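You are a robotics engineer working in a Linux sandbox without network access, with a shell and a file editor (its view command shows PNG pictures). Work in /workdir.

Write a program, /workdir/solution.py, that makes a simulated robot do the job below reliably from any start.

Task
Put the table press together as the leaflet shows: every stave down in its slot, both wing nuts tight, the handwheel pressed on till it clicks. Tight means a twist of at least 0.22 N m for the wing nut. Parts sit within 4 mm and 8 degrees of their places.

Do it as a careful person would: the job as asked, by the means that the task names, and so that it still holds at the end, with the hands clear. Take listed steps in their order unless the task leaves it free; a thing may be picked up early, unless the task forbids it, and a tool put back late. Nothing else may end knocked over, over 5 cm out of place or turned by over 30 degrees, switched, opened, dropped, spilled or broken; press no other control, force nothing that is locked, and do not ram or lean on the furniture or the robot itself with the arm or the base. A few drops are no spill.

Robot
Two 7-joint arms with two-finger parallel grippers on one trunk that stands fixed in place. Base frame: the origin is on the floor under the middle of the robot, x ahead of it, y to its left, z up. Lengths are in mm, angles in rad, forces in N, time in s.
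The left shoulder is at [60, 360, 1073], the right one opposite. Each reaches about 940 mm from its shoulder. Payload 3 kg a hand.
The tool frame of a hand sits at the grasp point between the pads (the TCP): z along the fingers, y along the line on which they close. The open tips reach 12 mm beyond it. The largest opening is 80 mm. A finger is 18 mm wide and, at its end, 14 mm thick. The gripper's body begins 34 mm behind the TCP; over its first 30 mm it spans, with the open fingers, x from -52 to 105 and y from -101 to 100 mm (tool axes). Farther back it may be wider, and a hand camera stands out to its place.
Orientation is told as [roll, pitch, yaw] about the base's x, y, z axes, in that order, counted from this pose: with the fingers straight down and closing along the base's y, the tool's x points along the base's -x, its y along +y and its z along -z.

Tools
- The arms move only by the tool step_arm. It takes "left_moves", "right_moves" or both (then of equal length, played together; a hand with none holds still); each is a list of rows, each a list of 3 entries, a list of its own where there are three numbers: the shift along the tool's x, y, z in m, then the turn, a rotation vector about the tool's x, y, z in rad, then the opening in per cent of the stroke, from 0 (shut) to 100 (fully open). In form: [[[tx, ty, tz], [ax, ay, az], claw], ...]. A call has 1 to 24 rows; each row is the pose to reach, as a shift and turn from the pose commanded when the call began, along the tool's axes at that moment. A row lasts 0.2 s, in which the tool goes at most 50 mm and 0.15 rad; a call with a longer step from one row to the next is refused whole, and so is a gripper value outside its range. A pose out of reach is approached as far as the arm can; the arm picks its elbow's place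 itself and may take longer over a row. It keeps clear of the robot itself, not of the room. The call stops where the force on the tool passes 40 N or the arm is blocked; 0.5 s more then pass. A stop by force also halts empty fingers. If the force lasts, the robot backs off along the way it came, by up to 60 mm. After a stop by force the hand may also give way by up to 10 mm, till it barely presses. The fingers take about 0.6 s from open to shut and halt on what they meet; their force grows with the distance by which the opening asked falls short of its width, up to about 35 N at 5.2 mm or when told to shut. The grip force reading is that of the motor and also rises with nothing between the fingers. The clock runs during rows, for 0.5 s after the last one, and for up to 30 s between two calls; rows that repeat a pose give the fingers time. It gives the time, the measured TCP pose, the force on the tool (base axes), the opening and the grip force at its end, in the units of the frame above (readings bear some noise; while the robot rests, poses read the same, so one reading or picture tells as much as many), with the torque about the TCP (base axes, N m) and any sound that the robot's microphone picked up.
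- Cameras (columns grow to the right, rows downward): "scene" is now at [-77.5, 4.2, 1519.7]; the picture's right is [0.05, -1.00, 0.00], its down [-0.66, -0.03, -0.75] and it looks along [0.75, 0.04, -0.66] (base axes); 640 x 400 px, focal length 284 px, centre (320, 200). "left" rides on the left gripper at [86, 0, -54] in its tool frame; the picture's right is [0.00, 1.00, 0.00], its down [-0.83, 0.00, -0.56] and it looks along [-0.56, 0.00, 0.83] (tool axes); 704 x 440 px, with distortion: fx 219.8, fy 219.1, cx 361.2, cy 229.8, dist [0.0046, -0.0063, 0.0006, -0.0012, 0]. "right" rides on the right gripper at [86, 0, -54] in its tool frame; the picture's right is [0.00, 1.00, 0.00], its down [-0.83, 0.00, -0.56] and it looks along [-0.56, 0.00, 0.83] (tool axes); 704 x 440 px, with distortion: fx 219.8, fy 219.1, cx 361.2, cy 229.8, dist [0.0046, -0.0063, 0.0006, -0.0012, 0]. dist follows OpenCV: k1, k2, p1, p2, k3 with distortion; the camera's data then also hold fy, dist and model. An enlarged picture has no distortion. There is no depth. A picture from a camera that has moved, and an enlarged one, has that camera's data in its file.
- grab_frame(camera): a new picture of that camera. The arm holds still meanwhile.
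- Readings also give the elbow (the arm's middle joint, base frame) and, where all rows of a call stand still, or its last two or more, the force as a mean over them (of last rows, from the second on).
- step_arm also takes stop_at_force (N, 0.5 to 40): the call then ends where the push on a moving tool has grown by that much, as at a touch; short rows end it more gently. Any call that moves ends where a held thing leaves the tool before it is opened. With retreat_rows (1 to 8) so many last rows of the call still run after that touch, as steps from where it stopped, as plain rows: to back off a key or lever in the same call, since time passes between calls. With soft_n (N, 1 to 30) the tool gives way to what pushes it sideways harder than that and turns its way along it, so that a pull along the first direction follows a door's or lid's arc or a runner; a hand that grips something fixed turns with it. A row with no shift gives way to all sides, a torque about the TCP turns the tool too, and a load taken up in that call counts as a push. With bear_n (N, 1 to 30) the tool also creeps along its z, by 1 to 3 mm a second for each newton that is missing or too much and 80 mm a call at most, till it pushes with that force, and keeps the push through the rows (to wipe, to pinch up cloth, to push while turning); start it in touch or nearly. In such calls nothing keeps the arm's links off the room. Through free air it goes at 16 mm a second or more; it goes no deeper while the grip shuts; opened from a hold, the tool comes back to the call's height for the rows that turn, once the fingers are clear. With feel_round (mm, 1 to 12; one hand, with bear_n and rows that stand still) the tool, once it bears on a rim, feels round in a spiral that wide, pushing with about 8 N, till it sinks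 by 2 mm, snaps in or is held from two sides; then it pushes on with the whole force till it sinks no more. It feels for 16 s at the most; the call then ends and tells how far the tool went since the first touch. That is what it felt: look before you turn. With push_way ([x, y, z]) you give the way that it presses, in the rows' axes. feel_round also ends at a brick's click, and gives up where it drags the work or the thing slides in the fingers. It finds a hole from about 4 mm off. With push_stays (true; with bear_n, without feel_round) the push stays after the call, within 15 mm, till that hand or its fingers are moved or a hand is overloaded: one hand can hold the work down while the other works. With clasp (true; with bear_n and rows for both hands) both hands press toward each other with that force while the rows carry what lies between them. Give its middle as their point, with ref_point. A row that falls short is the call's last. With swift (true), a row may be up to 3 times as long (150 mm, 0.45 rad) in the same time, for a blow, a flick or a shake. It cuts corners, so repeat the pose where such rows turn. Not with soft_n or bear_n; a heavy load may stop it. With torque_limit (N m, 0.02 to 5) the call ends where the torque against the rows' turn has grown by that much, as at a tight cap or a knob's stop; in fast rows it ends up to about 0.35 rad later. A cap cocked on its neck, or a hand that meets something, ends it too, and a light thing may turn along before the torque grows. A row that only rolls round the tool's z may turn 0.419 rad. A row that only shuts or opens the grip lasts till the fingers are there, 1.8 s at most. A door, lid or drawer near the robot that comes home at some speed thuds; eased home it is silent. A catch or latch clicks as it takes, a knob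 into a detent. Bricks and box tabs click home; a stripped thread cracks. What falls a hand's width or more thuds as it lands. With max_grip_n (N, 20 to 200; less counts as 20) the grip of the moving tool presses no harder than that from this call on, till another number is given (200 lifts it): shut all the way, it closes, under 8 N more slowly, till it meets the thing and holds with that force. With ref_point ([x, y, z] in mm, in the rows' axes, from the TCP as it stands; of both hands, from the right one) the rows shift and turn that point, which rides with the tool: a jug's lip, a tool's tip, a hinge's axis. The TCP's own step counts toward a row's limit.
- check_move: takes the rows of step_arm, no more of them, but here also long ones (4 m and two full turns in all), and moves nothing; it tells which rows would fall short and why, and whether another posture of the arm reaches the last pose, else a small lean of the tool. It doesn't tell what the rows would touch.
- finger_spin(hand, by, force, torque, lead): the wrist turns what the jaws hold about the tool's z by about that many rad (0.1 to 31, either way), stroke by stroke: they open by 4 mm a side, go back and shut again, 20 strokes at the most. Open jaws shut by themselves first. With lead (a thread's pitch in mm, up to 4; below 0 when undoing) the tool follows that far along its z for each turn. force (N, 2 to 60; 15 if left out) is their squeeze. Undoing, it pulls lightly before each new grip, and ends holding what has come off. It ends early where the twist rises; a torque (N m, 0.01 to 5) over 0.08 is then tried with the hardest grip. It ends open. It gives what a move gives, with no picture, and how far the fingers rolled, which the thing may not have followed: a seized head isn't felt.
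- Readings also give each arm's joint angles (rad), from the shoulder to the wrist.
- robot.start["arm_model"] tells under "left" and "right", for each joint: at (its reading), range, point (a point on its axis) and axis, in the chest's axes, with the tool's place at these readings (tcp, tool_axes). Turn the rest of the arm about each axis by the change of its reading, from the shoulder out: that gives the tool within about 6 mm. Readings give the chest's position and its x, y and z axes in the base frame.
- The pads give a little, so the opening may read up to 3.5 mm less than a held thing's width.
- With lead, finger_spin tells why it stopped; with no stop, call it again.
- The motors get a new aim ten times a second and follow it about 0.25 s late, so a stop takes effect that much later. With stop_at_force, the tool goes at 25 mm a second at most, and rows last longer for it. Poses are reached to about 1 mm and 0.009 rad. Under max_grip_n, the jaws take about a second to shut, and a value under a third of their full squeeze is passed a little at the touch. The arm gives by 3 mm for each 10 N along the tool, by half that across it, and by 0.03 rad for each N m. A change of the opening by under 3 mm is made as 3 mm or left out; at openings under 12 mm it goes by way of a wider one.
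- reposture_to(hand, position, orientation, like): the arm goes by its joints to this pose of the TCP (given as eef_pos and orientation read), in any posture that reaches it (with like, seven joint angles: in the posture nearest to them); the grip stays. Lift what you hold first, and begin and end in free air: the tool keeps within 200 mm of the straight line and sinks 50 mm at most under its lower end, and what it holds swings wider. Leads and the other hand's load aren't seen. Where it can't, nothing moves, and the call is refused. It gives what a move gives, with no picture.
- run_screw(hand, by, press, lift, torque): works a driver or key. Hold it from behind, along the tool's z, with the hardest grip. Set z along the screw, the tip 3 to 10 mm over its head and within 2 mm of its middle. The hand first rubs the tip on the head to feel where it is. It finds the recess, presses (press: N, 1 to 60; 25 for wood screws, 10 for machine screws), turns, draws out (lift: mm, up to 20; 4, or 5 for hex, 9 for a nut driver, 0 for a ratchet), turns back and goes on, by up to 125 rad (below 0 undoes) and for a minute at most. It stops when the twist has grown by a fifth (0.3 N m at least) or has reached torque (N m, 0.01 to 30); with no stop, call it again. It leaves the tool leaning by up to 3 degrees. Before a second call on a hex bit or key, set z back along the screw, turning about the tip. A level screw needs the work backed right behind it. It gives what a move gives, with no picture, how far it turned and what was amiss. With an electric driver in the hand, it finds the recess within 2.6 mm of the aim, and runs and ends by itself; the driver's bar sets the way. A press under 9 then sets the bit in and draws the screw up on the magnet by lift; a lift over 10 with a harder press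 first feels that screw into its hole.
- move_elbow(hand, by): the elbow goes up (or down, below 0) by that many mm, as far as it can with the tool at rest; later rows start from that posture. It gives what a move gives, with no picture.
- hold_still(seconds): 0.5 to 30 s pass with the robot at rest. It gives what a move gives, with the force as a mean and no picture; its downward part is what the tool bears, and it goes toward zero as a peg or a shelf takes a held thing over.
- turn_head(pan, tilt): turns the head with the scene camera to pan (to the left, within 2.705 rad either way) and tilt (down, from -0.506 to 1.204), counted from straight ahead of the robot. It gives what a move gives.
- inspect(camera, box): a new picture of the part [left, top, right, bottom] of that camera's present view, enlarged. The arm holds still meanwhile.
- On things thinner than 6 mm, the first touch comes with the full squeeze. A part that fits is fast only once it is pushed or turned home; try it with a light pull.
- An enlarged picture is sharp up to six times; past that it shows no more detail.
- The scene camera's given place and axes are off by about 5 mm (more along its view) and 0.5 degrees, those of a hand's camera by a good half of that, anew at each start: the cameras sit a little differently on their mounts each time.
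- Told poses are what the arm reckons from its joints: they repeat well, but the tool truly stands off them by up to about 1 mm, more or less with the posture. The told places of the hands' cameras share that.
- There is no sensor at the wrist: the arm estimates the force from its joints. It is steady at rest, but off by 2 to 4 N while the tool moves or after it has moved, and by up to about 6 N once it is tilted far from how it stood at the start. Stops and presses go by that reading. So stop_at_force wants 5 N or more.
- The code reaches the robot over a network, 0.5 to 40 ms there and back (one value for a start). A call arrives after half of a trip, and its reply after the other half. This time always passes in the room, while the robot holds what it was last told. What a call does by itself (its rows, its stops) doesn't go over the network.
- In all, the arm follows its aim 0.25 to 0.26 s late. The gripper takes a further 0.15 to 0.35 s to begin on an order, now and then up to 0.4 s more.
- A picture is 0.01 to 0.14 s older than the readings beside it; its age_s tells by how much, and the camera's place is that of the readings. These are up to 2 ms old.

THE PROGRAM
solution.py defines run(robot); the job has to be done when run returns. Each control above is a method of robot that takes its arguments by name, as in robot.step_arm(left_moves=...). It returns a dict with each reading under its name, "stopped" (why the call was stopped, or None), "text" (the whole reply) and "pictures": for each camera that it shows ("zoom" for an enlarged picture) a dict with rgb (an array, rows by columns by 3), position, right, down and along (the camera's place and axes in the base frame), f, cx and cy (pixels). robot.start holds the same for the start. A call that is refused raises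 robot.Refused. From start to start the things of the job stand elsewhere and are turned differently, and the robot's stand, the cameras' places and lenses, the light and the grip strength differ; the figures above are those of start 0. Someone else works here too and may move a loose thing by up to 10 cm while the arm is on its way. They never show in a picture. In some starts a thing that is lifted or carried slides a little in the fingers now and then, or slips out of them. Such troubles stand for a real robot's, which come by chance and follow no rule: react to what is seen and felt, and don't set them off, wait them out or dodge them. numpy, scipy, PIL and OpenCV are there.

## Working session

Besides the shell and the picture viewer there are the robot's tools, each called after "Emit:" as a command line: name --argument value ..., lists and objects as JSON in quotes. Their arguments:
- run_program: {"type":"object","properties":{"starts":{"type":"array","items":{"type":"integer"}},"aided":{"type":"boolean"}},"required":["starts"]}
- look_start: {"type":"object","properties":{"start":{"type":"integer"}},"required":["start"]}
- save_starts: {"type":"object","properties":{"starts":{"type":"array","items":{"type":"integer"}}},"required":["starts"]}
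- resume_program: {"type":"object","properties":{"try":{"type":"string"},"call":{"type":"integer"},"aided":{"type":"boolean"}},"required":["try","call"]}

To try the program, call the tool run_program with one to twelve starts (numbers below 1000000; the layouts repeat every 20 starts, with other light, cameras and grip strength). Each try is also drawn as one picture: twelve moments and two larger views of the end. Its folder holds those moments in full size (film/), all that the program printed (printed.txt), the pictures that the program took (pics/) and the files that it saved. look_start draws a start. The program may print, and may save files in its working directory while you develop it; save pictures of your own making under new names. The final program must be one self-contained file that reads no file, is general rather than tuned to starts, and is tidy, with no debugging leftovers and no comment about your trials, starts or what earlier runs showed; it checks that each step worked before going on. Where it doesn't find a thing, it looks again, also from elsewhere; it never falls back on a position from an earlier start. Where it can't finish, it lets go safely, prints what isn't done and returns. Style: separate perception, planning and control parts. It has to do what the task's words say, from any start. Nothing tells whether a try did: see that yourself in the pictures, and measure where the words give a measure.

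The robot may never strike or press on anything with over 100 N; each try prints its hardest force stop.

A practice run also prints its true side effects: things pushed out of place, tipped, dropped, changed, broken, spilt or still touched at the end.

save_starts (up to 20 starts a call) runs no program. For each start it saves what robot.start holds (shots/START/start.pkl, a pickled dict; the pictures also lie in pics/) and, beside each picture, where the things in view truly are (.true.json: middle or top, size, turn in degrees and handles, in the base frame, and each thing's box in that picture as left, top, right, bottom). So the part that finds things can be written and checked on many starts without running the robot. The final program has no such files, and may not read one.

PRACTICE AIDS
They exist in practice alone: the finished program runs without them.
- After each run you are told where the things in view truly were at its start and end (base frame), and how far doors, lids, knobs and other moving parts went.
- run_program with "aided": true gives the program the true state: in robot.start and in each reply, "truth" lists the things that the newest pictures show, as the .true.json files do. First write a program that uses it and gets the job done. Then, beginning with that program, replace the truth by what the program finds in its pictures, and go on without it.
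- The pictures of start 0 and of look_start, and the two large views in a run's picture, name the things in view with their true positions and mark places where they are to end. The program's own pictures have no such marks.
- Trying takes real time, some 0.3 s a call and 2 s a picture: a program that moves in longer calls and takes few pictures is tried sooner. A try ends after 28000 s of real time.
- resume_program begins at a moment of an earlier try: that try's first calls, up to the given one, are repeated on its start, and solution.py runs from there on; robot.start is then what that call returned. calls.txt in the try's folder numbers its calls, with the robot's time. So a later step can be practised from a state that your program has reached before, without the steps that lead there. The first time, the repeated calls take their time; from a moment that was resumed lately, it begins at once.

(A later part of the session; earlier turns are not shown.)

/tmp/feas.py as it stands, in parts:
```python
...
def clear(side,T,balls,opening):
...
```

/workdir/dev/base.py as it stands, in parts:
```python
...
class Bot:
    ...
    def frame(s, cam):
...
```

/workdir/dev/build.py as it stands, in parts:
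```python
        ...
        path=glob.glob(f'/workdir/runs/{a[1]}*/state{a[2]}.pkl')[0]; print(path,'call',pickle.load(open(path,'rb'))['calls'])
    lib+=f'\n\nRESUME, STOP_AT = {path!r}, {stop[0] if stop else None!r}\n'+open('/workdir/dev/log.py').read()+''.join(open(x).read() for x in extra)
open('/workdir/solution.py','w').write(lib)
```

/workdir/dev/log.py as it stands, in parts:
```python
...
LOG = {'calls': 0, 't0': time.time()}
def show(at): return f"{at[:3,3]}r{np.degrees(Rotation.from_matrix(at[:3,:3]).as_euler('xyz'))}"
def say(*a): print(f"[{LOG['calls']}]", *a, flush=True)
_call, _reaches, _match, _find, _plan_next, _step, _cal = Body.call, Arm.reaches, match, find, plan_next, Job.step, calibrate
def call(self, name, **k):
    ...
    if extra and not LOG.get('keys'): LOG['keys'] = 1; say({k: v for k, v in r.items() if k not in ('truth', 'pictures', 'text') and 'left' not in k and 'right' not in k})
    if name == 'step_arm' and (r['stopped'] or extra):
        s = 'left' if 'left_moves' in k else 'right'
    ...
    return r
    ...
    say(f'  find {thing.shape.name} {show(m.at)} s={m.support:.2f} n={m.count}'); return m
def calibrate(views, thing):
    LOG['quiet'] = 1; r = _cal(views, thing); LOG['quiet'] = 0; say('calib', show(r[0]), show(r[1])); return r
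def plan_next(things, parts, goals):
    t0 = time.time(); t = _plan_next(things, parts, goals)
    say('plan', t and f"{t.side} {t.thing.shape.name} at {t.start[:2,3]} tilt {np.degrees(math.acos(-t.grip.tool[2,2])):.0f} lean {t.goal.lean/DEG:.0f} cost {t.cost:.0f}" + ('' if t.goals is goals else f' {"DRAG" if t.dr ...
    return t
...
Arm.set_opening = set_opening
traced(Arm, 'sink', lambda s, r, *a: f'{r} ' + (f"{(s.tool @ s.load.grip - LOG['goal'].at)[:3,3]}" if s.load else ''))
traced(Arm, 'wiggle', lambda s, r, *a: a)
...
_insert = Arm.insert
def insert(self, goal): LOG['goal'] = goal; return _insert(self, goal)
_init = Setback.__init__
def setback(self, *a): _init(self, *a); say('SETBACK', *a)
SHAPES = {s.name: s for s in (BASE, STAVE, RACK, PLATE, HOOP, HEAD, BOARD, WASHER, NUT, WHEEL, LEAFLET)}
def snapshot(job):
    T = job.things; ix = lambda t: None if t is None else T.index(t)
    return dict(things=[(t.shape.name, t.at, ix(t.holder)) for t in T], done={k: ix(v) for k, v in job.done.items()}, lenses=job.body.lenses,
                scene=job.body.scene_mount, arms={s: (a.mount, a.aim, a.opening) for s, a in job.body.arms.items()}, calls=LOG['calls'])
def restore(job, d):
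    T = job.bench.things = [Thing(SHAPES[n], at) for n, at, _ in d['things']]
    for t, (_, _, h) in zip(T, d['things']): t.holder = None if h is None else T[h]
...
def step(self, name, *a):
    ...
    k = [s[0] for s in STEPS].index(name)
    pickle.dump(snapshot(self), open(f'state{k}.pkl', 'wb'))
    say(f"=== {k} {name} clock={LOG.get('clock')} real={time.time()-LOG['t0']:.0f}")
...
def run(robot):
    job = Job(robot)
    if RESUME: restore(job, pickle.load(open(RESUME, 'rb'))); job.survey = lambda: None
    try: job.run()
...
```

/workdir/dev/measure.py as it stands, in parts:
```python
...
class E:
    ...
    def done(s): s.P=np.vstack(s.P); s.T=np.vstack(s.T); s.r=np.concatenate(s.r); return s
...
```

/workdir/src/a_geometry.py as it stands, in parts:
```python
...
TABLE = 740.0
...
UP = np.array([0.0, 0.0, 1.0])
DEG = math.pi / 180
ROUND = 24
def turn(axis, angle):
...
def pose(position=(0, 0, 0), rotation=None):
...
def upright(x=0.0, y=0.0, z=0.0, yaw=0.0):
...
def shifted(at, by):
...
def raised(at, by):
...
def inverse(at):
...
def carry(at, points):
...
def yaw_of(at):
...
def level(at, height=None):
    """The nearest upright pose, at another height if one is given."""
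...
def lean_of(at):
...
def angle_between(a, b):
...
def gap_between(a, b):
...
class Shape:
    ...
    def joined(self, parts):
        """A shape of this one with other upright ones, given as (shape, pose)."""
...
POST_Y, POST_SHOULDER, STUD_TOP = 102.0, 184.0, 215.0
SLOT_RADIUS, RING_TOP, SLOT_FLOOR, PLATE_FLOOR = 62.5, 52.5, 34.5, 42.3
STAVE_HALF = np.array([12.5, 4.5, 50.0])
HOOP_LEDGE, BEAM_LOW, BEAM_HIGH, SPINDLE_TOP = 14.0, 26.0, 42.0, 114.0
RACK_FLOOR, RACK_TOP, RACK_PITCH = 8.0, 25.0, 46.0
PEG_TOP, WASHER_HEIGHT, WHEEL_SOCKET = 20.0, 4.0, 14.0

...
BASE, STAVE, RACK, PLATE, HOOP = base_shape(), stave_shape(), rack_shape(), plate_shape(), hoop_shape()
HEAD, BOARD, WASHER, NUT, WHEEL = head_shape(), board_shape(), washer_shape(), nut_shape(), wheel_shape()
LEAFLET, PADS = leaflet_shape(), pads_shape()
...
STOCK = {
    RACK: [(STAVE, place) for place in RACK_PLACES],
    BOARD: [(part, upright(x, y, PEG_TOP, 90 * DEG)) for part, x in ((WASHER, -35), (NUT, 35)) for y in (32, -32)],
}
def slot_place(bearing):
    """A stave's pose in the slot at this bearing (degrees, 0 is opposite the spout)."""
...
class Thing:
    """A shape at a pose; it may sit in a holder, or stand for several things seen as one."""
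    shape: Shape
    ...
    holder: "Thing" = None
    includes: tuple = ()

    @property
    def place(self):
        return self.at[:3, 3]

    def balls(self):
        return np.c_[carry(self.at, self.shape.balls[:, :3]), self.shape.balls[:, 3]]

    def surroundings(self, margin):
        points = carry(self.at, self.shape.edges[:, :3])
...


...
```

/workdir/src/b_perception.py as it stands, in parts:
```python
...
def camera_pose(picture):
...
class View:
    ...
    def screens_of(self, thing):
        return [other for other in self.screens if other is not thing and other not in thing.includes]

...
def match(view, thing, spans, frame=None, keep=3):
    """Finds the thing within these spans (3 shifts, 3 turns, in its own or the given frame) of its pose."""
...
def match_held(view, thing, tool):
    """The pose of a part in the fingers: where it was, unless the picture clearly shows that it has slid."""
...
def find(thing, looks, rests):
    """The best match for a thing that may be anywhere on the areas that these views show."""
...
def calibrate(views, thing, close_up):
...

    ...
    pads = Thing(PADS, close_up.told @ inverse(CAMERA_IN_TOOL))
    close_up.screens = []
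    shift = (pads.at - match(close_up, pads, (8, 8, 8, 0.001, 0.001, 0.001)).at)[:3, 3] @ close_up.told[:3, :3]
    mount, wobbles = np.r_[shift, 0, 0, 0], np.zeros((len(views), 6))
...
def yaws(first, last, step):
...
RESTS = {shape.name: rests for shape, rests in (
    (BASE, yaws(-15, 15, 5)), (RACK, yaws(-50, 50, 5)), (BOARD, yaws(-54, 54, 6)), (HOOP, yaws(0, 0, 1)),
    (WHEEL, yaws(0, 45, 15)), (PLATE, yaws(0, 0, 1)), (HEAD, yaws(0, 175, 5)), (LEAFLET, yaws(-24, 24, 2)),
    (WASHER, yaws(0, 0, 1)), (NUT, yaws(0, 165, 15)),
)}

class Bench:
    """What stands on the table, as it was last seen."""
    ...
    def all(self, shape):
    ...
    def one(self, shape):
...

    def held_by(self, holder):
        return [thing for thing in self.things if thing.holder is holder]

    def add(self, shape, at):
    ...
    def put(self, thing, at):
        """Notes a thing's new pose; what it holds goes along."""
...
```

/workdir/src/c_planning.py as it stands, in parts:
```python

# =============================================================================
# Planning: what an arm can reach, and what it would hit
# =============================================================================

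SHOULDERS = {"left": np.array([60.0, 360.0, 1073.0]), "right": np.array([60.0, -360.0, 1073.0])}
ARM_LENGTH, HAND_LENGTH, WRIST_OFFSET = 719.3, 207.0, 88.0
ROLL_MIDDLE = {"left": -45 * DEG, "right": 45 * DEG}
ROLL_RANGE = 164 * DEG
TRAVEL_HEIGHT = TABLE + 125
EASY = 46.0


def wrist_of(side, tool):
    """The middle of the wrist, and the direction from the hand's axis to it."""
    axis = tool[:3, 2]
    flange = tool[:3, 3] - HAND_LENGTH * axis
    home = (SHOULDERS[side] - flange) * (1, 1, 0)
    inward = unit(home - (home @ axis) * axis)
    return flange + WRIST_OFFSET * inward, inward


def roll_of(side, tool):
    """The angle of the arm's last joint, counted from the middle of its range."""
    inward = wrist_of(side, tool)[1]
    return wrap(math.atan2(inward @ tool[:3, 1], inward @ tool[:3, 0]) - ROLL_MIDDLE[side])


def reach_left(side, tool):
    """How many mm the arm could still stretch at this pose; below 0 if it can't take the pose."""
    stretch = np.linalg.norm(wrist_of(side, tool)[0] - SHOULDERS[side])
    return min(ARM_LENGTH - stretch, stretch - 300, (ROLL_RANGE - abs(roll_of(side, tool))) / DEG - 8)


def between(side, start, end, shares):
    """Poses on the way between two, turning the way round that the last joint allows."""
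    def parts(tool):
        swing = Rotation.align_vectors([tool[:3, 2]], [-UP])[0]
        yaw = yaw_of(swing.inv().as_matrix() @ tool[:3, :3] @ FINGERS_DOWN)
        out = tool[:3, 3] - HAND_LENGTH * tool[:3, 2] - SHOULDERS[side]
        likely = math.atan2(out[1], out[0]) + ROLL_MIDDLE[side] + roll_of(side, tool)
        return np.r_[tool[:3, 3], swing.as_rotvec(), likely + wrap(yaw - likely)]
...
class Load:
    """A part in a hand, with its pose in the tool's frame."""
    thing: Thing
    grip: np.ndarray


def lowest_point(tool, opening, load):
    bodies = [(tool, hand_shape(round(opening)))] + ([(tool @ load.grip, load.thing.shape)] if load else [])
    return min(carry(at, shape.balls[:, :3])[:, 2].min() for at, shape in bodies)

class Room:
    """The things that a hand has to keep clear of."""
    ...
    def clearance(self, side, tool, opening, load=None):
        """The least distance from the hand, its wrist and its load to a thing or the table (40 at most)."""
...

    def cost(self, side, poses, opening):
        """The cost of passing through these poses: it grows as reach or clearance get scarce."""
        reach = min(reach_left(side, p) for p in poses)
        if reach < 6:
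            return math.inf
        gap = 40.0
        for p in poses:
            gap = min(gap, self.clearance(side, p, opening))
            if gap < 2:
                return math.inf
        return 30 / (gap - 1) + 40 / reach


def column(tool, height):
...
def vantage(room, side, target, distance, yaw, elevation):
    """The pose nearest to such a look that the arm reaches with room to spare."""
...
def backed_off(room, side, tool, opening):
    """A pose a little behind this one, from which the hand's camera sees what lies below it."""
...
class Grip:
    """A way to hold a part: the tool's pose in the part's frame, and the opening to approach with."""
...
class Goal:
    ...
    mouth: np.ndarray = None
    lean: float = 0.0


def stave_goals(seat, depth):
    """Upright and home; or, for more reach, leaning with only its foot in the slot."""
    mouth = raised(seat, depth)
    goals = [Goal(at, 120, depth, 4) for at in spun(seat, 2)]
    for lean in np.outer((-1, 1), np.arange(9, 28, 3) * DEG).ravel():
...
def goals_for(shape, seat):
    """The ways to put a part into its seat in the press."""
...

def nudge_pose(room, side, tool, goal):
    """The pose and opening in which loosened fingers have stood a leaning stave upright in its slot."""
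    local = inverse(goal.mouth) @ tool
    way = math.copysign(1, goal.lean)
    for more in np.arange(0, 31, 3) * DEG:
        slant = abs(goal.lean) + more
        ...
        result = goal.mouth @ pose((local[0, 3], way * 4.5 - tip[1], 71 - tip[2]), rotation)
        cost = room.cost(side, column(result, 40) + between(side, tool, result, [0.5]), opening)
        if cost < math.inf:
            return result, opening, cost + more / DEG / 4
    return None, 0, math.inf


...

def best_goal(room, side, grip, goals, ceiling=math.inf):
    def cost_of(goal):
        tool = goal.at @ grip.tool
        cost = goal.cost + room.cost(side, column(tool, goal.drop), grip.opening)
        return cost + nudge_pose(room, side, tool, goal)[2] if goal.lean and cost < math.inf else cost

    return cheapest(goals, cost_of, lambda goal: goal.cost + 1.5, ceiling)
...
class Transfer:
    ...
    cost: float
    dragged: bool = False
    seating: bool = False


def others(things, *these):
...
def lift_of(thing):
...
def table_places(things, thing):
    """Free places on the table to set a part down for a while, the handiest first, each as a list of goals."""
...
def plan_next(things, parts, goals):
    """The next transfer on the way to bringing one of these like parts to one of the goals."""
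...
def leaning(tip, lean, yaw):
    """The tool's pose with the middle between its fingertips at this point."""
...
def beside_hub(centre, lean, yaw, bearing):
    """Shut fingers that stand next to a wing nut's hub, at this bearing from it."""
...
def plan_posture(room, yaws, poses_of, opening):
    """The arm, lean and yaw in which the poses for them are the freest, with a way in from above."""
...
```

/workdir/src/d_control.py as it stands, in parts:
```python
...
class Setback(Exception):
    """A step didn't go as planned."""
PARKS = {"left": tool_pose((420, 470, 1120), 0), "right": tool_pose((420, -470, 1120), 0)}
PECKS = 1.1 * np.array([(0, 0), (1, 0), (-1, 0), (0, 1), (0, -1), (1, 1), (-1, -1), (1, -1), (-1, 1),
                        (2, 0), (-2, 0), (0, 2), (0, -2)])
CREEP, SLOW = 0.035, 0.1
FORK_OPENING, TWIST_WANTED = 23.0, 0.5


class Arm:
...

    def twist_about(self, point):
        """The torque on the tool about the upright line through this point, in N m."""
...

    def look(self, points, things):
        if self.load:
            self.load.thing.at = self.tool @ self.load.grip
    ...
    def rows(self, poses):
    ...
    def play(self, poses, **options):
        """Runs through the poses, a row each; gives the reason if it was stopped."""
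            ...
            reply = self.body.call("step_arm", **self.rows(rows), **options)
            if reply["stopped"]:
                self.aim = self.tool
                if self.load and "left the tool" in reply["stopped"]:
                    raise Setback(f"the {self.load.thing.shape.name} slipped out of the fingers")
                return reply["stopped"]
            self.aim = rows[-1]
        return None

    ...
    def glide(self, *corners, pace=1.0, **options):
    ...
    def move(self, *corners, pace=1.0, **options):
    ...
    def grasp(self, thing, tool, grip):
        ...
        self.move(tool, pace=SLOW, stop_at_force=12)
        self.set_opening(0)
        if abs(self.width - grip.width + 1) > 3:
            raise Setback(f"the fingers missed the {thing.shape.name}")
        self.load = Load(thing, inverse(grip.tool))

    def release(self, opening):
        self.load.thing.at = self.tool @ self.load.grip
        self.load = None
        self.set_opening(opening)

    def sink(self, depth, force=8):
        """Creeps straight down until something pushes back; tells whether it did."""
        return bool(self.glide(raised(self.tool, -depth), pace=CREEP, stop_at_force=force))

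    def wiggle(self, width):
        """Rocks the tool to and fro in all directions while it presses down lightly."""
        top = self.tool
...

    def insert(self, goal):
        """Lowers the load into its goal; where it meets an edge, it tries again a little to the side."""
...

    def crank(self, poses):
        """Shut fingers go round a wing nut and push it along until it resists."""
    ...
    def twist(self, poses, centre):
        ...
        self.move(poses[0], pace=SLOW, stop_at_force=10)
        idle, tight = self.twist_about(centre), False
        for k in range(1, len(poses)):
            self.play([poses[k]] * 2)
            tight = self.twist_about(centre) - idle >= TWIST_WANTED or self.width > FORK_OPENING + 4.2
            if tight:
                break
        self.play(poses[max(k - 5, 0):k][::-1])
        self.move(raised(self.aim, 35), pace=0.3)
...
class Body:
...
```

```bash
cd /workdir && python3 - <<'E'
p='src/c_planning.py'; s=open(p).read()
s=s.replace('''    thing: Thing
    grip: np.ndarray


def lowest''','''    thing: Thing
    grip: np.ndarray
    width: float
    opening: float


def lowest''')
s=s.replace('''"""A part in a hand, with its pose in the tool's frame."""''','''"""A part in a hand: its pose in the tool's frame, the fingers' width on it, and the opening that frees it."""''')
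s=s.replace('''def best_goal(room, side, grip, goals, ceiling=math.inf):
    def cost_of(goal):
        tool = goal.at @ grip.tool
        cost = goal.cost + room.cost(side, column(tool, goal.drop), grip.opening)
''','''def best_goal(room, side, grip, goals, ceiling=math.inf):
    """The goal that an arm reaches best with a part in this grip, and its cost."""
    def cost_of(goal):
        tool = goal.at @ grip.tool
        cost = goal.cost + room.cost(side, column(tool, goal.drop), grip.opening)
''')
s=s.replace('''    dragged: bool = False
    seating: bool = False
''','''    dragged: bool = False
''')
open(p,'w').write(s)

p='src/d_control.py'; s=open(p).read()
a=s.index('PECKS = '); b=s.index('CREEP, SLOW')
s=s[:a]+'''PECKS = 1.1 * np.array([
    [(0, 0), (1, 0), (-1, 0), (0, 1), (0, -1)],
    [(0, 0), (2, 0.7), (-2, -0.7), (2, -0.7), (-2, 0.7)],
    [(0, 2), (0, -2), (3.5, 0), (-3.5, 0), (0, 0)]])
'''+s[b:]
s=s.replace('''    def twist_about(self, point):''','''    @property
    def holding(self):
        return bool(self.load) and abs(self.width - self.load.width) < 3

    def twist_about(self, point):''')
s=s.replace('''            if reply["stopped"]:
                self.aim = self.tool
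                if self.load and "left the tool" in reply["stopped"]:
                    raise Setback(f"the {self.load.thing.shape.name} slipped out of the fingers")
                return reply["stopped"]
            self.aim = rows[-1]
''','''            self.aim = self.tool if reply["stopped"] else rows[-1]
            if self.load and not self.holding:
                raise Setback(f"the {self.load.thing.shape.name} slipped out of the fingers")
            if reply["stopped"]:
                return reply["stopped"]
''')
s=s.replace('''        self.set_opening(0)
        if abs(self.width - grip.width + 1) > 3:
            raise Setback(f"the fingers missed the {thing.shape.name}")
        self.load = Load(thing, inverse(grip.tool))

    def release(self, opening):
        self.load.thing.at = self.tool @ self.load.grip
        self.load = None
        self.set_opening(opening)
''','''        self.set_opening(0)
        if abs(self.width - grip.width + 0.6) > 2.5:
            self.set_opening(grip.opening)
            raise Setback(f"the fingers missed the {thing.shape.name}")
        self.load = Load(thing, inverse(grip.tool), self.width, grip.opening)

    def release(self, opening=None):
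        load, self.load = self.load, None
        load.thing.at = self.tool @ load.grip
        self.set_opening(opening or load.opening)

    def rise(self, height):
        """Goes straight up, as far as the arm can, gently at first."""
        self.glide(raised(self.aim, min(height, 15)), pace=0.2)
        self.glide(raised(self.aim, max(height - 15, 0)), pace=0.5)
''')
a=s.index('    def insert(self, goal):'); b=s.index('    def crank(')
s=s[:a]+'''    def height_over(self, goal):
        return (self.tool @ self.load.grip - goal.at)[2, 3]

    def insert(self, goal, pecks):
        """Lowers the load into its goal; where it meets an edge, it tries again a little to the side."""
        level_tool = goal.at @ inverse(self.load.grip)
        for peck in pecks:
            aside = level(goal.at)[:3, :2] @ peck
            self.play([shifted(level_tool, aside + (goal.entry + 3) * UP)] * 2)
            self.bring(self.load.grip[:3, 3], goal.at[:3, 3] + aside + (goal.entry + 3) * UP)
            self.sink(self.height_over(goal) + 1.5)
            for width in (1.0, 1.6, 2.2):
                if goal.slack < self.height_over(goal) < goal.entry - 4:
                    self.wiggle(width)
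                    self.sink(self.height_over(goal) + 1.5)
            if self.height_over(goal) <= goal.slack:
                return True
            self.glide(raised(self.aim, max(goal.entry - self.height_over(goal), 0) + 3), pace=SLOW)
        return False

    def press_till_click(self):
        clicks = self.body.clicks
        for force in (20, 28, 36):
            self.sink(12, force)
            if self.body.clicks > clicks:
                return True
        return False

'''+s[b:]
s=s.replace('''        idle, tight = self.twist_about(centre), False
        for k in range(1, len(poses)):
            self.play([poses[k]] * 2)
            tight = self.twist_about(centre) - idle >= TWIST_WANTED or self.width > FORK_OPENING + 4.2
            if tight:
                break
''','''        twists = [self.twist_about(centre)]
        for k in range(1, len(poses)):
            self.play([poses[k]] * 2)
            twists.append(self.twist_about(centre))
            spread = self.width - FORK_OPENING
            tight = spread > 4.2 or k > 5 and np.mean(twists[-2:]) - np.mean(twists[:4]) >= TWIST_WANTED
            if tight:
                break
''')
open(p,'w').write(s)

open('src/e_job.py','w').write('''

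# =============================================================================
# The job: the leaflet's steps, each one checked before the next
# =============================================================================

STRIPS = [((560, 1020), (y - 190, y + 190)) for y in (-380, 0, 380)]
SEEN, SEEN_AFAR = 0.55, 0.42
ATTEMPTS = 6

STAVE_TOP = SLOT_FLOOR + 2 * STAVE_HALF[2]
BEAM_TOP = POST_SHOULDER + BEAM_HIGH - BEAM_LOW
SIDES = (("left", POST_Y), ("right", -POST_Y))
STEPS = [
    ("the strainer plate", PLATE, upright(z=PLATE_FLOOR)),
    *((f"the stave at {bearing} degrees", STAVE, slot_place(bearing))
      for bearing in (0, 30, -30, 60, -60, -90, 90, 120, -120, 150, -150, 180)),
    ("the hoop", HOOP, upright(z=STAVE_TOP - HOOP_LEDGE)),
    ("the press head", HEAD, upright(z=POST_SHOULDER - BEAM_LOW)),
    *((f"the {side} washer", WASHER, upright(0, y, BEAM_TOP)) for side, y in SIDES),
    *((f"the {side} wing nut", NUT, upright(0, y, BEAM_TOP + WASHER_HEIGHT)) for side, y in SIDES),
    ("the handwheel", WHEEL, upright(z=POST_SHOULDER - BEAM_LOW + SPINDLE_TOP - WHEEL_SOCKET)),
]


class Scout:
    """Points the cameras, and keeps the bench up to date with what they show."""

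    def __init__(self, body, bench):
        self.body, self.bench = body, bench

    def use(self, side):
        return self.body.use(side, self.bench.things)

    def scene_looks(self):
        self.use(None)
        return [(self.body.look(np.array([[x0, (y0 + y1) / 2, TABLE], [x1, (y0 + y1) / 2, TABLE + 140]]),
                                self.bench.things), ((x0, x1), (y0, y1))) for (x0, x1), (y0, y1) in STRIPS]

    def face(self, side, target, distance, yaw=0, elevation=60):
        """Brings a hand's camera to look at a point from this distance; the angles are in degrees."""
        arm, things = self.use(side), self.bench.things
        arm.opening = 80.0
        arm.travel(things, vantage(Room(things), side, target, distance, yaw * DEG, elevation * DEG))
        return arm

    def hand_look(self, area, distance):
        middle = np.r_[np.mean(area, 1), TABLE]
        arm = self.face("left" if middle[1] > 0 else "right", middle, distance)
        return arm.look(np.array(list(product(*area, [TABLE]))), self.bench.things), area

    def locate(self, thing, looks=None):
        """Searches the whole table for a thing: with the scene camera, then with the hands'."""
        found = find(thing, looks or self.scene_looks(), RESTS[thing.shape.name])
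        if found.support < SEEN_AFAR and self.bench.things:
            found = find(thing, [self.hand_look(area, 430) for area in STRIPS], RESTS[thing.shape.name])
        if found.support < SEEN_AFAR:
            raise Setback(f"the {thing.shape.name} isn't to be seen")
        return found.at

    def survey(self):
        """Finds everything on the table, and calibrates the cameras."""
        bench = self.bench
        bench.things.clear()
        for arm in self.body.arms.values():
            arm.move(PARKS[arm.side])
        looks = self.scene_looks()
        for shape in (BASE, RACK, BOARD, HOOP, WHEEL, PLATE, HEAD):
            bench.add(shape, self.locate(Thing(shape.joined(STOCK.get(shape, [])), np.eye(4)), looks))
        behind = ((bench.base.place[0] + 130, bench.base.place[0] + 390), (-260, 260))
        view = self.body.look(np.array(list(product(*behind, (TABLE, TABLE + 300)))), bench.things)
        found = find(Thing(LEAFLET, np.eye(4)), [(view, behind)], RESTS[LEAFLET.name])
        if found.support > 0.3:
            bench.add(LEAFLET, found.at)
        for side, way in (("right", -1), ("left", 1)):
            self.calibrate(side, way)
            arm = self.face(side, bench.base.place + (0, 250 * way, 0), 430)
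            for thing in bench.loose():
                if (thing.place - bench.base.place)[1] * way > 0:
                    self.sight(arm, thing, 16)

    def calibrate(self, side, way):
        """Measures the base, and how this hand's camera and the scene camera sit on their mounts."""
        base, things, views = self.bench.base, self.bench.things, []
        for yaw, elevation in ((0, 55), (-70 * way, 60), (20 * way, 42)):
            arm = self.face(side, base.place + 50 * UP, 300, yaw, elevation)
            views.append(arm.look(carry(base.at, np.array(list(product((-110, 110), (-130, 130), [50])))), things))
        guess = Thing(BASE, base.at, includes=(base,))
        at, arm.mount = calibrate(views, guess, arm.look(Thing(PADS, arm.tool).surroundings(10), []))
        if min(match(view, replace(guess, at=at), (1, 1, 1, 0.005, 0.005, 0.005)).support for view in views) < SEEN:
            raise Setback("the base can't be measured")
        change = level(at) @ inverse(level(base.at))
        for thing in things:
            thing.at = change @ thing.at
        base.at = at
        told = camera_pose(self.body.lenses["scene"])
        self.body.scene_mount = inverse(told) @ change @ told @ self.body.scene_mount

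    def sight(self, arm, thing, span):
        """Measures a thing that is within a span of where it is expected; tells if it is."""
        whole = self.bench.whole(thing)
        spin = 0.005 if thing.shape.symmetry == ROUND else 0.55 if thing.shape is WHEEL else 0.1
        view = arm.look(whole.surroundings(span + 8), self.bench.things)
        found = match(view, whole, (span, span, 1, 0.005, 0.005, spin), pose(thing.place))
        if found.support >= SEEN:
            self.bench.put(thing, found.at)
        return found.support >= SEEN

    def take_stock(self):
        """Looks the table over, and finds the things again that aren't where they were."""
        looks = self.scene_looks()
        for thing in self.bench.loose():
            whole = self.bench.whole(thing)
            views = [view for view, area in looks if area[1][0] <= thing.place[1] < area[1][1]]
            if thing.astray or not views or match(views[0], whole, (5, 5, 2, 0.01, 0.01, 0.05)).support < SEEN_AFAR:
                self.bench.put(thing, self.locate(whole, looks))
                thing.astray = False

    def measure_load(self, arm, margin):
        """Sees how the part sits in the fingers; gives the view."""
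        load = arm.load
        load.thing.at = arm.tool @ load.grip
        view = arm.look(load.thing.surroundings(margin), self.bench.things)
        found = match_held(view, load.thing, arm.tool)
        if found.support < 0.45:
            raise Setback(f"the {load.thing.shape.name} isn't seen in the fingers")
        load.grip, load.thing.at = inverse(arm.tool) @ found.at, found.at
        return view

    def check_seat(self, arm, thing, seat):
        """Measures a part that was put into a seat; tells how far above that it is."""
        things = self.bench.things
        thing.at = seat if thing.shape in (STAVE, HEAD) else pose(seat[:3, 3], level(thing.at)[:3, :3])
        arm.travel(things, backed_off(Room(things), arm.side, arm.aim, arm.opening))
        spin = {NUT: 1.6, WHEEL: 0.55}.get(thing.shape, 0.03)
        view = arm.look(thing.surroundings(20), things)
        found = match(view, thing, (3, 3, 3, 0.04, 0.04, spin))
        if found.support < 0.85:
            proud = match(view, Thing(thing.shape, raised(thing.at, 10), includes=(thing,)), (3, 3, 12, 0.1, 0.1, spin))
            found = proud if proud.support > found.support + 0.1 else found
        if found.support < SEEN:
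            thing.holder, thing.astray = None, True
            raise Setback(f"the {thing.shape.name} isn't seen in its place")
        thing.at = found.at
        return (found.at - seat)[2, 3]


class Job:
    """Puts the parts in, one after the other."""

    def __init__(self, robot):
        self.body, self.bench = Body(robot), Bench()
        self.scout = Scout(self.body, self.bench)
        self.things = self.bench.things
        self.done = {}

    def approach(self, transfer):
        """Goes to a part and looks at it; tells whether it is where the plan took it to be."""
        arm, thing = self.scout.use(transfer.side), transfer.thing
        above = raised(transfer.start @ transfer.grip.tool, 40)
        arm.opening = transfer.grip.opening
        arm.travel(self.things, backed_off(Room(others(self.things, thing)), arm.side, above, arm.opening))
        before = thing.at
        sought = thing.holder if thing.holder and thing.holder.shape in STOCK else thing
        if not self.scout.sight(arm, sought, 8):
            sought.astray = True
            self.scout.take_stock()
            return False
        transfer.start = thing.at @ inverse(before) @ transfer.start
        if thing.shape in (PLATE, HOOP, WHEEL):
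            transfer.start = pose(thing.place, turn("z", yaw_of(before) - yaw_of(thing.at)) @ transfer.start[:3, :3])
        return gap_between(before, thing.at) < 3.5 and (thing.shape is WHEEL or angle_between(before, thing.at) < 0.05)

    def take(self, transfer):
        """Grasps a part, and lifts it or drags it to its goal; gives the arm."""
        arm, thing = self.body.arms[transfer.side], transfer.thing
        tool = transfer.start @ transfer.grip.tool
        arm.move(raised(tool, 40), pace=0.6)
        arm.grasp(thing, tool, transfer.grip)
        thing.holder = None
        if transfer.dragged:
            arm.move(shifted(tool, (transfer.goal.at - transfer.start)[:3, 3] * (1, 1, 0)), pace=0.2)
            arm.release()
            arm.rise(45)
        else:
            arm.move(raised(tool, 20), pace=0.15)
            arm.move(raised(tool, lift_of(thing)), pace=0.6)
        return arm

    def hover(self, arm, goals, goal):
        """Carries the load to above a goal, or above a better one if it has slid in the fingers; gives that goal."""
        load = arm.load
        for _ in range(ATTEMPTS):
            if not goal:
                grip = Grip(inverse(load.grip), load.opening, load.width)
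                goal = best_goal(Room(others(self.things, load.thing)), arm.side, grip, goals)[0]
            if not goal:
                break
            before = load.grip
            arm.travel(self.things, raised(goal.at, goal.drop) @ inverse(load.grip))
            self.scout.measure_load(arm, 22)
            if gap_between(before, load.grip) < 4.5 and angle_between(before, load.grip) < 0.06:
                arm.move(raised(goal.at, goal.drop) @ inverse(load.grip),
                         raised(goal.at, goal.entry + 9) @ inverse(load.grip), pace=0.4)
                return goal
            goal = None
        raise Setback(f"the {load.thing.shape.name} sits badly in the fingers")

    def set_down(self, arm, goals, goal=None):
        """Stands the load on the table."""
        thing, goal = arm.load.thing, self.hover(arm, goals, goal)
        arm.sink(30)
        arm.release()
        thing.at = level(thing.at, goal.at[2, 3])
        arm.rise(40)

    def put_in(self, arm, holder, goals, goal):
        """Puts the load into one of the goals in the base or the rack, and lets go of it."""
        thing = arm.load.thing
        for pecks in PECKS:
            goal = self.hover(arm, goals, goal)
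            seen = match(self.scout.measure_load(arm, 45), holder, (1.5, 1.5, 1, 0.004, 0.004, 0.006))
            aimed = goal.moved(seen.at @ inverse(holder.at)) if seen.support > 0.65 and seen.count > 60 else goal
            if arm.insert(aimed, pecks):
                break
            arm.rise(goal.drop - goal.entry - 3)
        else:
            raise Setback(f"the {thing.shape.name} doesn't go in")
        if thing.shape is WHEEL and not arm.press_till_click():
            raise Setback("the handwheel doesn't click")
        if goal.lean:
            upright_pose, opening, _ = nudge_pose(Room(others(self.things, thing)), arm.side, arm.tool, aimed, 0)
            if upright_pose is None:
                raise Setback("there is no room to stand the stave up")
        arm.release(opening if goal.lean else None)
        thing.holder = holder
        if goal.lean:
            arm.move(upright_pose, pace=0.08)
        arm.rise(40)

    def fit(self, shape, seat):
        """Brings a loose part of this shape into its seat in the press; gives the part and the arm."""
        base, goals = self.bench.base, goals_for(shape, seat)
        for _ in range(2 * ATTEMPTS):
            parts = sorted(others(self.bench.all(shape), *self.done.values()), key=lambda p: gap_between(p.at, base.at))
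            transfer = plan_next(self.things, [p for p in parts if p.holder in (None, base)] or parts, goals)
            if not transfer:
                raise Setback(f"no arm can bring the {shape.name} to its place")
            if not self.approach(transfer):
                continue
            arm, thing = self.take(transfer), transfer.thing
            if transfer.goals is goals:
                self.put_in(arm, base, goals, transfer.goal)
                return thing, arm
            if transfer.goal.entry:
                self.put_in(arm, self.bench.one(RACK), transfer.goals, transfer.goal)
                thing.at = transfer.goals[0].at
            elif not transfer.dragged:
                self.set_down(arm, transfer.goals, transfer.goal)
        raise Setback(f"the {shape.name} keeps getting away")

    def run_down(self, nut, seat, room):
        """Cranks a wing nut down its stud; gives the arm."""
        centre, height = seat[:3, 3], max((nut.at - seat)[2, 3], 0)
        posture = plan_posture(room, np.arange(-120, 121, 30) * DEG, lambda lean, yaw: [
            beside_hub(centre + 9 * UP, lean, yaw, bearing) for bearing in np.arange(0, 360, 45) * DEG], 0)
        if not posture:
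            raise Setback("no hand can go round the wing nut")
        side, lean, yaw = posture
        arm, turns = self.scout.use(side), np.arange(0, height / THREAD_LEAD + 2, 1 / 24)
        poses = [beside_hub(centre + UP * (9 + max(height - k * THREAD_LEAD, 0)), lean, yaw,
                            yaw_of(nut.at) + math.pi / 2 - 2 * math.pi * k) for k in turns]
        arm.opening = 0.0
        arm.travel(self.things, raised(poses[0], 35))
        arm.crank(poses)
        return arm

    def twist_home(self, nut, seat, room):
        """One stroke on a wing nut that is down; gives the arm, and whether the nut got tight."""
        def stroke(lean, yaw, step=15):
            return [leaning(seat[:3, 3] + 6 * UP, lean, yaw - k * DEG) for k in range(0, 91, step)]

        posture = plan_posture(room, yaw_of(nut.at) - 15 * DEG + np.array([0, math.pi]), stroke, FORK_OPENING + 5)
        if not posture:
            raise Setback("no hand can twist the wing nut")
        arm, poses = self.scout.use(posture[0]), stroke(*posture[1:], 5)
        arm.opening = FORK_OPENING
        arm.travel(self.things, raised(poses[0], 40))
        return arm, arm.twist(poses, seat[:3, 3])

    def tighten(self, nut, seat):
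        room = Room(others(self.things, nut, *self.bench.all(WASHER)))
        for _ in range(ATTEMPTS):
            if (nut.at - seat)[2, 3] > 1.5:
                arm, tight = self.run_down(nut, seat, room), False
            else:
                arm, tight = self.twist_home(nut, seat, room)
            if self.scout.check_seat(arm, nut, seat) < 2 and tight:
                return
        raise Setback("the wing nut doesn't get tight")

    def step(self, name, shape, place):
        seat = self.bench.base.at @ place
        part = next((p for p in self.bench.held_by(self.bench.base) if p not in self.done.values()), None)
        if not part or shape not in (NUT, WHEEL):
            part, arm = self.fit(shape, seat)
            height = self.scout.check_seat(arm, part, seat)
            if shape is not NUT and (height > 3 or lean_of(part.at) > 5 * DEG):
                raise Setback(f"{name} isn't down")
        if shape is NUT:
            self.tighten(part, seat)
        self.done[name] = part

    def free_hands(self):
        """Takes the hands up out of the work; what one of them holds is stood on the table."""
        for arm in self.body.arms.values():
            if arm.load and not arm.holding:
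                lost = arm.load.thing
                arm.release()
                lost.astray = True
            if gap_between(arm.aim, PARKS[arm.side]) > 20:
                arm.rise(45)
            if arm.load:
                self.set_down(arm, sum(table_places(self.things, arm.load.thing), []))

    def persist(self, action, *arguments):
        """Does something; after a setback, it frees the hands, looks the table over and tries again."""
        for attempt in range(ATTEMPTS):
            try:
                if attempt:
                    self.free_hands()
                if attempt and self.done is not None and action != self.scout.survey:
                    self.scout.take_stock()
                return action(*arguments)
            except (Setback, self.body.robot.Refused) as trouble:
                reason = str(trouble)
        raise Setback(reason)

    def run(self):
        try:
            self.persist(self.scout.survey)
            for step in STEPS:
                self.persist(self.step, *step)
        except Setback as trouble:
            print(f"Stopped, because {trouble}.")
            print("Not done:", ", ".join(name for name, *_ in STEPS if name not in self.done))
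        try:
            self.free_hands()
            self.scout.use(None)
        except (Setback, self.body.robot.Refused) as trouble:
            print(f"The hands aren't parked, because {trouble}.")


def run(robot):
    Job(robot).run()
''')

p='src/d_control.py'; s=open(p).read()
s=s.replace('''    def look(self, points, things):
        picture = self.zoom("scene"''','''    def use(self, side, things):
        """Gives that arm, with the other one out of the way."""
        for arm in self.arms.values():
            if arm.side != side and gap_between(arm.aim, PARKS[arm.side]) > 20:
                arm.travel(things, PARKS[arm.side])
        return self.arms.get(side)

    def look(self, points, things):
        picture = self.zoom("scene"''')
open(p,'w').write(s)

p='src/a_geometry.py'; s=open(p).read()
s=s.replace("PEG_TOP, WASHER_HEIGHT, WHEEL_SOCKET = 20.0, 4.0, 14.0","PEG_TOP, WASHER_HEIGHT, WHEEL_SOCKET, THREAD_LEAD = 20.0, 4.0, 14.0, 1.25")
s=s.replace('''    includes: tuple = ()
''','''    includes: tuple = ()
    astray: bool = False
''')
s=s.replace('''"""A shape at a pose; it may sit in a holder, or stand for several things seen as one."""''','''"""A shape at a pose; it may sit in a holder, stand for several things seen as one, or have gone astray."""''')
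open(p,'w').write(s)

p='src/b_perception.py'; s=open(p).read()
s=s.replace("return [other for other in self.screens if other is not thing and other not in thing.includes]","return [other for other in self.screens if not other.astray and other not in (thing, *thing.includes)]")
s=s.replace('''    def held_by(self, holder):''','''    @property
    def base(self):
        return self.one(BASE)

    def loose(self):
        return [thing for thing in self.things if not thing.holder and thing.shape not in (BASE, LEAFLET)]

    def held_by(self, holder):''')
s=s.replace("    close_up.screens = []\n","    close_up.screens = []\n")
s=s.replace("(WASHER, yaws(0, 0, 1)), (NUT, yaws(0, 165, 15)),","(WASHER, yaws(0, 0, 1)), (NUT, yaws(0, 165, 15)),\n    (STAVE, [rest @ pose((0, 50, 4.5), turn(\"x\", 90 * DEG)) for rest in yaws(0, 175, 5)] + yaws(0, 165, 15)),")
open(p,'w').write(s)

p='src/c_planning.py'; s=open(p).read()
s=s.replace('''    lean: float = 0.0


def stave_goals''','''    lean: float = 0.0

    def moved(self, change):
        return replace(self, at=change @ self.at, mouth=change @ self.mouth if self.lean else None)


def stave_goals''')
s=s.replace('''    def cost(self, side, poses, opening):
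        """The cost of passing through these poses: it grows as reach or clearance get scarce."""
        reach = min(reach_left(side, p) for p in poses)
        if reach < 6:
            return math.inf
        gap = 40.0
        for p in poses:
            gap = min(gap, self.clearance(side, p, opening))
            if gap < 2:
                return math.inf
        return 30 / (gap - 1) + 40 / reach
''','''    def cost(self, side, poses, opening, care=1):
        """The cost of passing through these poses: it grows as reach or clearance get scarce."""
        reach = min(reach_left(side, p) for p in poses)
        if reach < 1 + 5 * care:
            return math.inf
        gap = 40.0
        for p in poses:
            gap = min(gap, self.clearance(side, p, opening))
            if gap < 2 * care:
                return math.inf
        return 30 / max(gap - 1, 0.5) + 40 / reach
''')
s=s.replace("def nudge_pose(room, side, tool, goal):","def nudge_pose(room, side, tool, goal, care=1):")
s=s.replace('''        cost = room.cost(side, column(result, 40) + between(side, tool, result, [0.5]), opening)
        if cost < math.inf:
            return result, opening, cost + more / DEG / 4
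    return None, 0, math.inf
''','''        cost = room.cost(side, column(result, 40) + between(side, tool, result, [0.5]), opening, care)
        if cost + more / DEG / 4 < best[2]:
            best = result, opening, cost + more / DEG / 4
        if best[2] < 6 + more / DEG / 4:
            break
    return best
''')
s=s.replace("    way = math.copysign(1, goal.lean)\n","    way, best = math.copysign(1, goal.lean), (None, 0, math.inf)\n")
open(p,'w').write(s)

p='dev/log.py'; s=open(p).read()
s=s.replace("def calibrate(views, thing):\n    LOG['quiet'] = 1; r = _cal(views, thing)","def calibrate(*a):\n    LOG['quiet'] = 1; r = _cal(*a)")
s=s.replace("def insert(self, goal): LOG['goal'] = goal; return _insert(self, goal)","def insert(self, goal, p): LOG['goal'] = goal; return _insert(self, goal, p)")
s=s.replace("if s.load else ''))","if s.load and 'goal' in LOG else ''))")
s=s.replace("T = job.bench.things = [Thing(SHAPES[n], at) for n, at, _ in d['things']]","T = job.things; T += [Thing(SHAPES[n], at) for n, at, _ in d['things']]")
s=s.replace("job.survey = lambda: None","job.scout.survey = lambda: None")
s=s.replace("    pickle.dump(snapshot(self), open(f'state{k}.pkl', 'wb'))","    if LOG.get('k') != k: LOG['k'] = k; pickle.dump(snapshot(self), open(f'state{k}.pkl', 'wb'))")
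s=s.replace("if name == 'step_arm' and (r['stopped'] or extra):","if name == 'step_arm' and (r['stopped'] and 'changed by as' not in r['stopped'] or extra):")
s=s.replace("def setback(self, *a): _init(self, *a); say('SETBACK', *a)","""def setback(self, *a):
    _init(self, *a); say('SETBACK', *a)
    LOG['setbacks'] = LOG.get('setbacks', 0) + 1
    if LOG['setbacks'] > MAX_SETBACKS: raise SystemExit
MAX_SETBACKS = 4""")
s=s.replace("""f"{t.side} {t.thing.shape.name} at {t.start[:2,3]} tilt""","""f"{t.side} {t.thing.shape.name} at {t.start[:2,3]} h{t.grip.tool[2,3]:.0f} tilt""")
open(p,'w').write(s)
E
python3 dev/build.py dev && python3 -c "import sys; sys.path.insert(0,'/tmp'); import press" && grep -n "Refused" /workdir/dev/*.py | head -3
```

```text
(no output)
```

Emit:
run_program --starts '[1,2,3,4,5,6,7,8,9,10,11,12]' --aided true

```text
start 1: the program ran to its end; ended at 1068 s after 786 calls; force stops 0; side effects: torchietto wheel is still touched; picture: runs/027_start1/film.png
truly, at the start (base frame, mm): strainer plate middle [909.0, 346.0, 754.0], turned -3.0 degrees; hoop middle [894.0, 192.0, 755.0], turned 88.0 degrees; press head middle [867.0, -139.0, 797.0], turned 84.0 degrees; stave middle [623.0, 410.0, 798.0], turned -82.0 degrees; stave middle [629.0, 364.0, 798.0], turned -82.0 degrees; stave middle [635.0, 319.0, 798.0], turned -82.0 degrees; stave middle [641.0, 273.0, 798.0], turned -82.0 degrees; stave middle [668.0, 416.0, 798.0], turned -82.0 degrees; stave middle [674.0, 370.0, 798.0], turned -82.0 degrees; stave middle [681.0, 325.0, 798.0], turned -82.0 degrees; stave middle [687.0, 279.0, 798.0], turned -82.0 degrees; stave middle [714.0, 422.0, 798.0], turned -82.0 degrees; stave middle [720.0, 377.0,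 798.0], turned -82.0 degrees; stave middle [726.0, 331.0, 798.0], turned -82.0 degrees; stave middle [732.0, 285.0, 798.0], turned -82.0 degrees; washer middle [609.0, -238.0, 762.0], turned -85.0 degrees
truly, at the end (base frame, mm): strainer plate middle [790.0, 50.0, 797.0], turned -82.0 degrees; hoop middle [791.0, 50.0, 876.0], turned 59.0 degrees; press head middle [789.0, 51.0, 955.0], turned 90.0 degrees; stave middle [728.0, 50.0, 825.0], turned -180.0 degrees; stave middle [790.0, 112.0, 825.0], turned -90.0 degrees; stave middle [790.0, -12.0, 825.0], turned -90.0 degrees; stave middle [844.0, 19.0, 825.0], turned 150.0 degrees; stave middle [736.0, 18.0, 825.0], turned -150.0 degrees; stave middle [736.0, 82.0, 825.0], turned -30.0 degrees; stave middle [821.0, -4.0, 825.0], turned -59.0 degrees; stave middle [844.0, 81.0, 825.0], turned -150.0 degrees; stave middle [758.0, -4.0, 825.0], turned 60.0 degrees; stave middle [759.0, 104.0, 825.0], turned 120.0 degrees; stave middle [821.0, 104.0, 825.0], turned -120.0 degrees; stave middle [852.0, 50.0, 825.0], turned 179.0 degrees; washer middle [790.0, 151.0, 942.0], turned -137.0 degrees
n=86 
[758]   sink True [ -99.9  129.2 -259. ]
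[766]   see rack d[-0.3  1.  -0. ]r[-0.   0.  -0.3] s=0.46 n=93
[766]   see board d[ 1.3 -3.6  0.5]r[-0.   0.   0.3] s=0.65 n=96
[766]   see handwheel d[-1.6 -0.2 -0.2]r[-0.  -0.   0.1] s=0.84 n=135
[766] === 19 the handwheel clock=1041.8 real=1378
[766] plan left handwheel at [691.  180.3] h26 tilt 10 lean 0 cost 9 1s
[769]   see handwheel d[-1.   0.  -0.4]r[ 0.  -0.   0.2] s=0.96 n=138
[773]   shut w= 25.4 F [ 0.3 -0.7 -0.5]
[778]   held handwheel d[ 0.5 -0.  -0.2]r[ 0.2  0.  -0.7] s=0.78 n=86 
[780]   held handwheel d[ 0.7  0.1 -0. ]r[ 0.3 -0.2 -0.8] s=0.81 n=86 
[780]   see base d[-0.2 -0.1  0. ]r[ 0. -0. -0.] s=0.65 n=14
[783]   sink True [ 0.  -0.3 -0.1]
[784]   sink False [ 0.2 -0.4 -0.2]
[785]   sink False [ 0.5 -0.5 -0.2]
[786]   sink False [ 0.7 -0.6 -0.3]
[786] SETBACK the handwheel doesn't click
[786] end clock=1068.5 real=1405
............................................................................................................................................................................................................................................................................................................................................................................................................................................................................................................................................................................................................................................................................................................................................................................................................................................................................................................................................................................................................................................................................................................................................................................................................................................................................................................................................................................................................................................................................................................................................................................................................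....................................................

start 2: the program ran to its end; ended at 370 s after 229 calls; force stops 0; side effects: none; picture: runs/027_start2/film.png
truly, at the start (base frame, mm): strainer plate middle [768.0, 515.0, 754.0], turned 134.0 degrees; hoop middle [893.0, 301.0, 755.0], turned -143.0 degrees; press head middle [846.0, -248.0, 797.0], turned -93.0 degrees; stave middle [602.0, 388.0, 798.0], turned -92.0 degrees; stave middle [601.0, 342.0, 798.0], turned -92.0 degrees; stave middle [600.0, 296.0, 798.0], turned -92.0 degrees; stave middle [599.0, 250.0, 798.0], turned -92.0 degrees; stave middle [648.0, 387.0, 798.0], turned -92.0 degrees; stave middle [647.0, 341.0, 798.0], turned -92.0 degrees; stave middle [646.0, 295.0, 798.0], turned -92.0 degrees; stave middle [645.0, 249.0, 798.0], turned -92.0 degrees; stave middle [694.0, 385.0, 798.0], turned -92.0 degrees; stave middle [693.0, 339.0, 798.0], turned -92.0 degrees; stave middle [692.0, 293.0, 798.0], turned -92.0 degrees; stave middle [691.0, 247.0, 798.0], turned -92.0 degrees; washer middle [621.0, -192.0, 762.0], turned -86.0 degrees
truly, at the end (base frame, mm): strainer plate middle [791.0, 50.0, 797.0], turned 105.0 degrees; hoop middle [893.0, 301.0, 755.0], turned -143.0 degrees; press head middle [846.0, -248.0, 797.0], turned -93.0 degrees; stave middle [603.0, 389.0, 798.0], turned -92.0 degrees; stave middle [601.0, 343.0, 798.0], turned -92.0 degrees; stave middle [790.0, -13.0, 825.0], turned -90.0 degrees; stave middle [821.0, 105.0, 825.0], turned -120.0 degrees; stave middle [649.0, 387.0, 798.0], turned -92.0 degrees; stave middle [647.0, 341.0, 798.0], turned -92.0 degrees; stave middle [821.0, -4.0, 825.0], turned -60.0 degrees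; stave middle [844.0, 81.0, 825.0], turned -149.0 degrees; stave middle [694.0, 386.0, 798.0], turned -92.0 degrees; stave middle [693.0, 340.0, 798.0], turned -92.0 degrees; stave middle [844.0, 19.0, 825.0], turned 150.0 degrees; stave middle [852.0, 50.0, 825.0], turned 180.0 degrees; washer middle [621.0, -192.0, 762.0], turned -86.0 degrees
hoop d[0.7 0.4 0.3]r[-0.1 -0.   0. ] s=0.74 n=128
[226]   see handwheel d[-0.4  1.9 -0.1]r[-0.  -0.  -0.1] s=0.88 n=138
[226]   see press head d[-2.8  3.1  0.8]r[-0.   0.   0.3] s=0.66 n=166
[226] === 7 the stave at 90 degrees clock=336.6 real=788
[226] plan left stave at [601.7 343.1] h85 tilt 60 lean 0 cost 33 24s
[226] SETBACK the left hand finds no free way
[229]   see rack d[-4.7  0.9 -0.6]r[-0.2 -0.2 -0.4] s=0.62 n=398
[229]   see board d[-1.6 -1.9  0.3]r[-0.  -0.1  0. ] s=0.61 n=428
[229]   see hoop d[0.7 0.4 0.3]r[-0. -0.  0.] s=0.73 n=128
[229]   see handwheel d[-0.4  1.9 -0.1]r[-0.  -0.  -0.1] s=0.88 n=138
[229]   see press head d[-2.8  3.1  0.8]r[-0.   0.   0.3] s=0.66 n=166
[229] === 7 the stave at 90 degrees clock=336.6 real=821
[229] plan left stave at [601.7 343.1] h85 tilt 60 lean 0 cost 33 11s
[229] SETBACK the left hand finds no free way
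[229] end clock=336.6 real=833
................................................................................................................................................................................................................................................................................................................................................................................................................................................................................................................................................................................................................................................................................................................................................................................................................................................................................................................................................................................................................................................................................................................................................................................................................................................................................................................................................................................................................................................................................................................................................................................................................................................................

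start 3: the program ran to its end; ended at 1075 s after 771 calls; force stops 0; side effects: torchietto wheel is still touched; picture: runs/027_start3/film.png
truly, at the start (base frame, mm): strainer plate middle [715.0, 432.0, 754.0], turned 108.0 degrees; hoop middle [889.0, 295.0, 755.0], turned 176.0 degrees; press head middle [865.0, -224.0, 797.0], turned 106.0 degrees; stave middle [618.0, 287.0, 798.0], turned -79.0 degrees; stave middle [627.0, 242.0, 798.0], turned -79.0 degrees; stave middle [636.0, 196.0, 798.0], turned -79.0 degrees; stave middle [645.0, 151.0, 798.0], turned -79.0 degrees; stave middle [663.0, 296.0, 798.0], turned -79.0 degrees; stave middle [672.0, 250.0, 798.0], turned -79.0 degrees; stave middle [681.0, 205.0, 798.0], turned -79.0 degrees; stave middle [690.0, 160.0, 798.0], turned -79.0 degrees; stave middle [709.0, 305.0, 798.0], turned -79.0 degrees; stave middle [718.0, 259.0, 798.0], turned -79.0 degrees; stave middle [726.0, 214.0, 798.0], turned -79.0 degrees; stave middle [735.0, 169.0, 798.0], turned -79.0 degrees; washer middle [601.0, -359.0, 762.0], turned -83.0 degrees
truly, at the end (base frame, mm): strainer plate middle [790.0, 0.0, 797.0], turned 78.0 degrees; hoop middle [790.0, -1.0, 876.0], turned 159.0 degrees; press head middle [791.0, -1.0, 955.0], turned 90.0 degrees; stave middle [728.0, 0.0, 825.0], turned 180.0 degrees; stave middle [790.0, 63.0, 825.0], turned -90.0 degrees; stave middle [790.0, -63.0, 825.0], turned -90.0 degrees; stave middle [844.0, -31.0, 825.0], turned -30.0 degrees; stave middle [736.0, -31.0, 825.0], turned -150.0 degrees; stave middle [759.0, -55.0, 825.0], turned -120.0 degrees; stave middle [821.0, -54.0, 825.0], turned -60.0 degrees; stave middle [844.0, 31.0, 825.0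], turned 30.0 degrees; stave middle [736.0, 31.0, 825.0], turned -30.0 degrees; stave middle [759.0, 54.0, 825.0], turned -60.0 degrees; stave middle [821.0, 54.0, 825.0], turned -121.0 degrees; stave middle [852.0, 0.0, 825.0], turned 180.0 degrees; washer middle [790.0, 102.0, 942.0], turned -30.0 degrees
see rack d[ 0.6 -0.5 -0. ]r[-0.   0.1  0.4] s=0.82 n=80
[751]   see board d[ 1.2 -2.5  0.3]r[-0.   0.1  0. ] s=0.71 n=88
[751]   see handwheel d[1.9 0.2 0.2]r[-0.   0.  -0.1] s=0.18 n=133
[751]   find handwheel [ 766.9 -200.6  740. ]r[ 0.   0.  44.9] s=0.70 n=134
[751] === 19 the handwheel clock=1045.8 real=1446
[751] plan right handwheel at [ 766.9 -200.6] h27 tilt 15 lean 0 cost 9 0s
[754]   see handwheel d[0.7 2.5 0.2]r[  0.   -0.  -18.4] s=0.93 n=137
[758]   shut w= 25.3 F [0.2 1.3 0.3]
[763]   held handwheel d[0.9 0.2 0.2]r[0.1 0.2 0.4] s=0.74 n=86 
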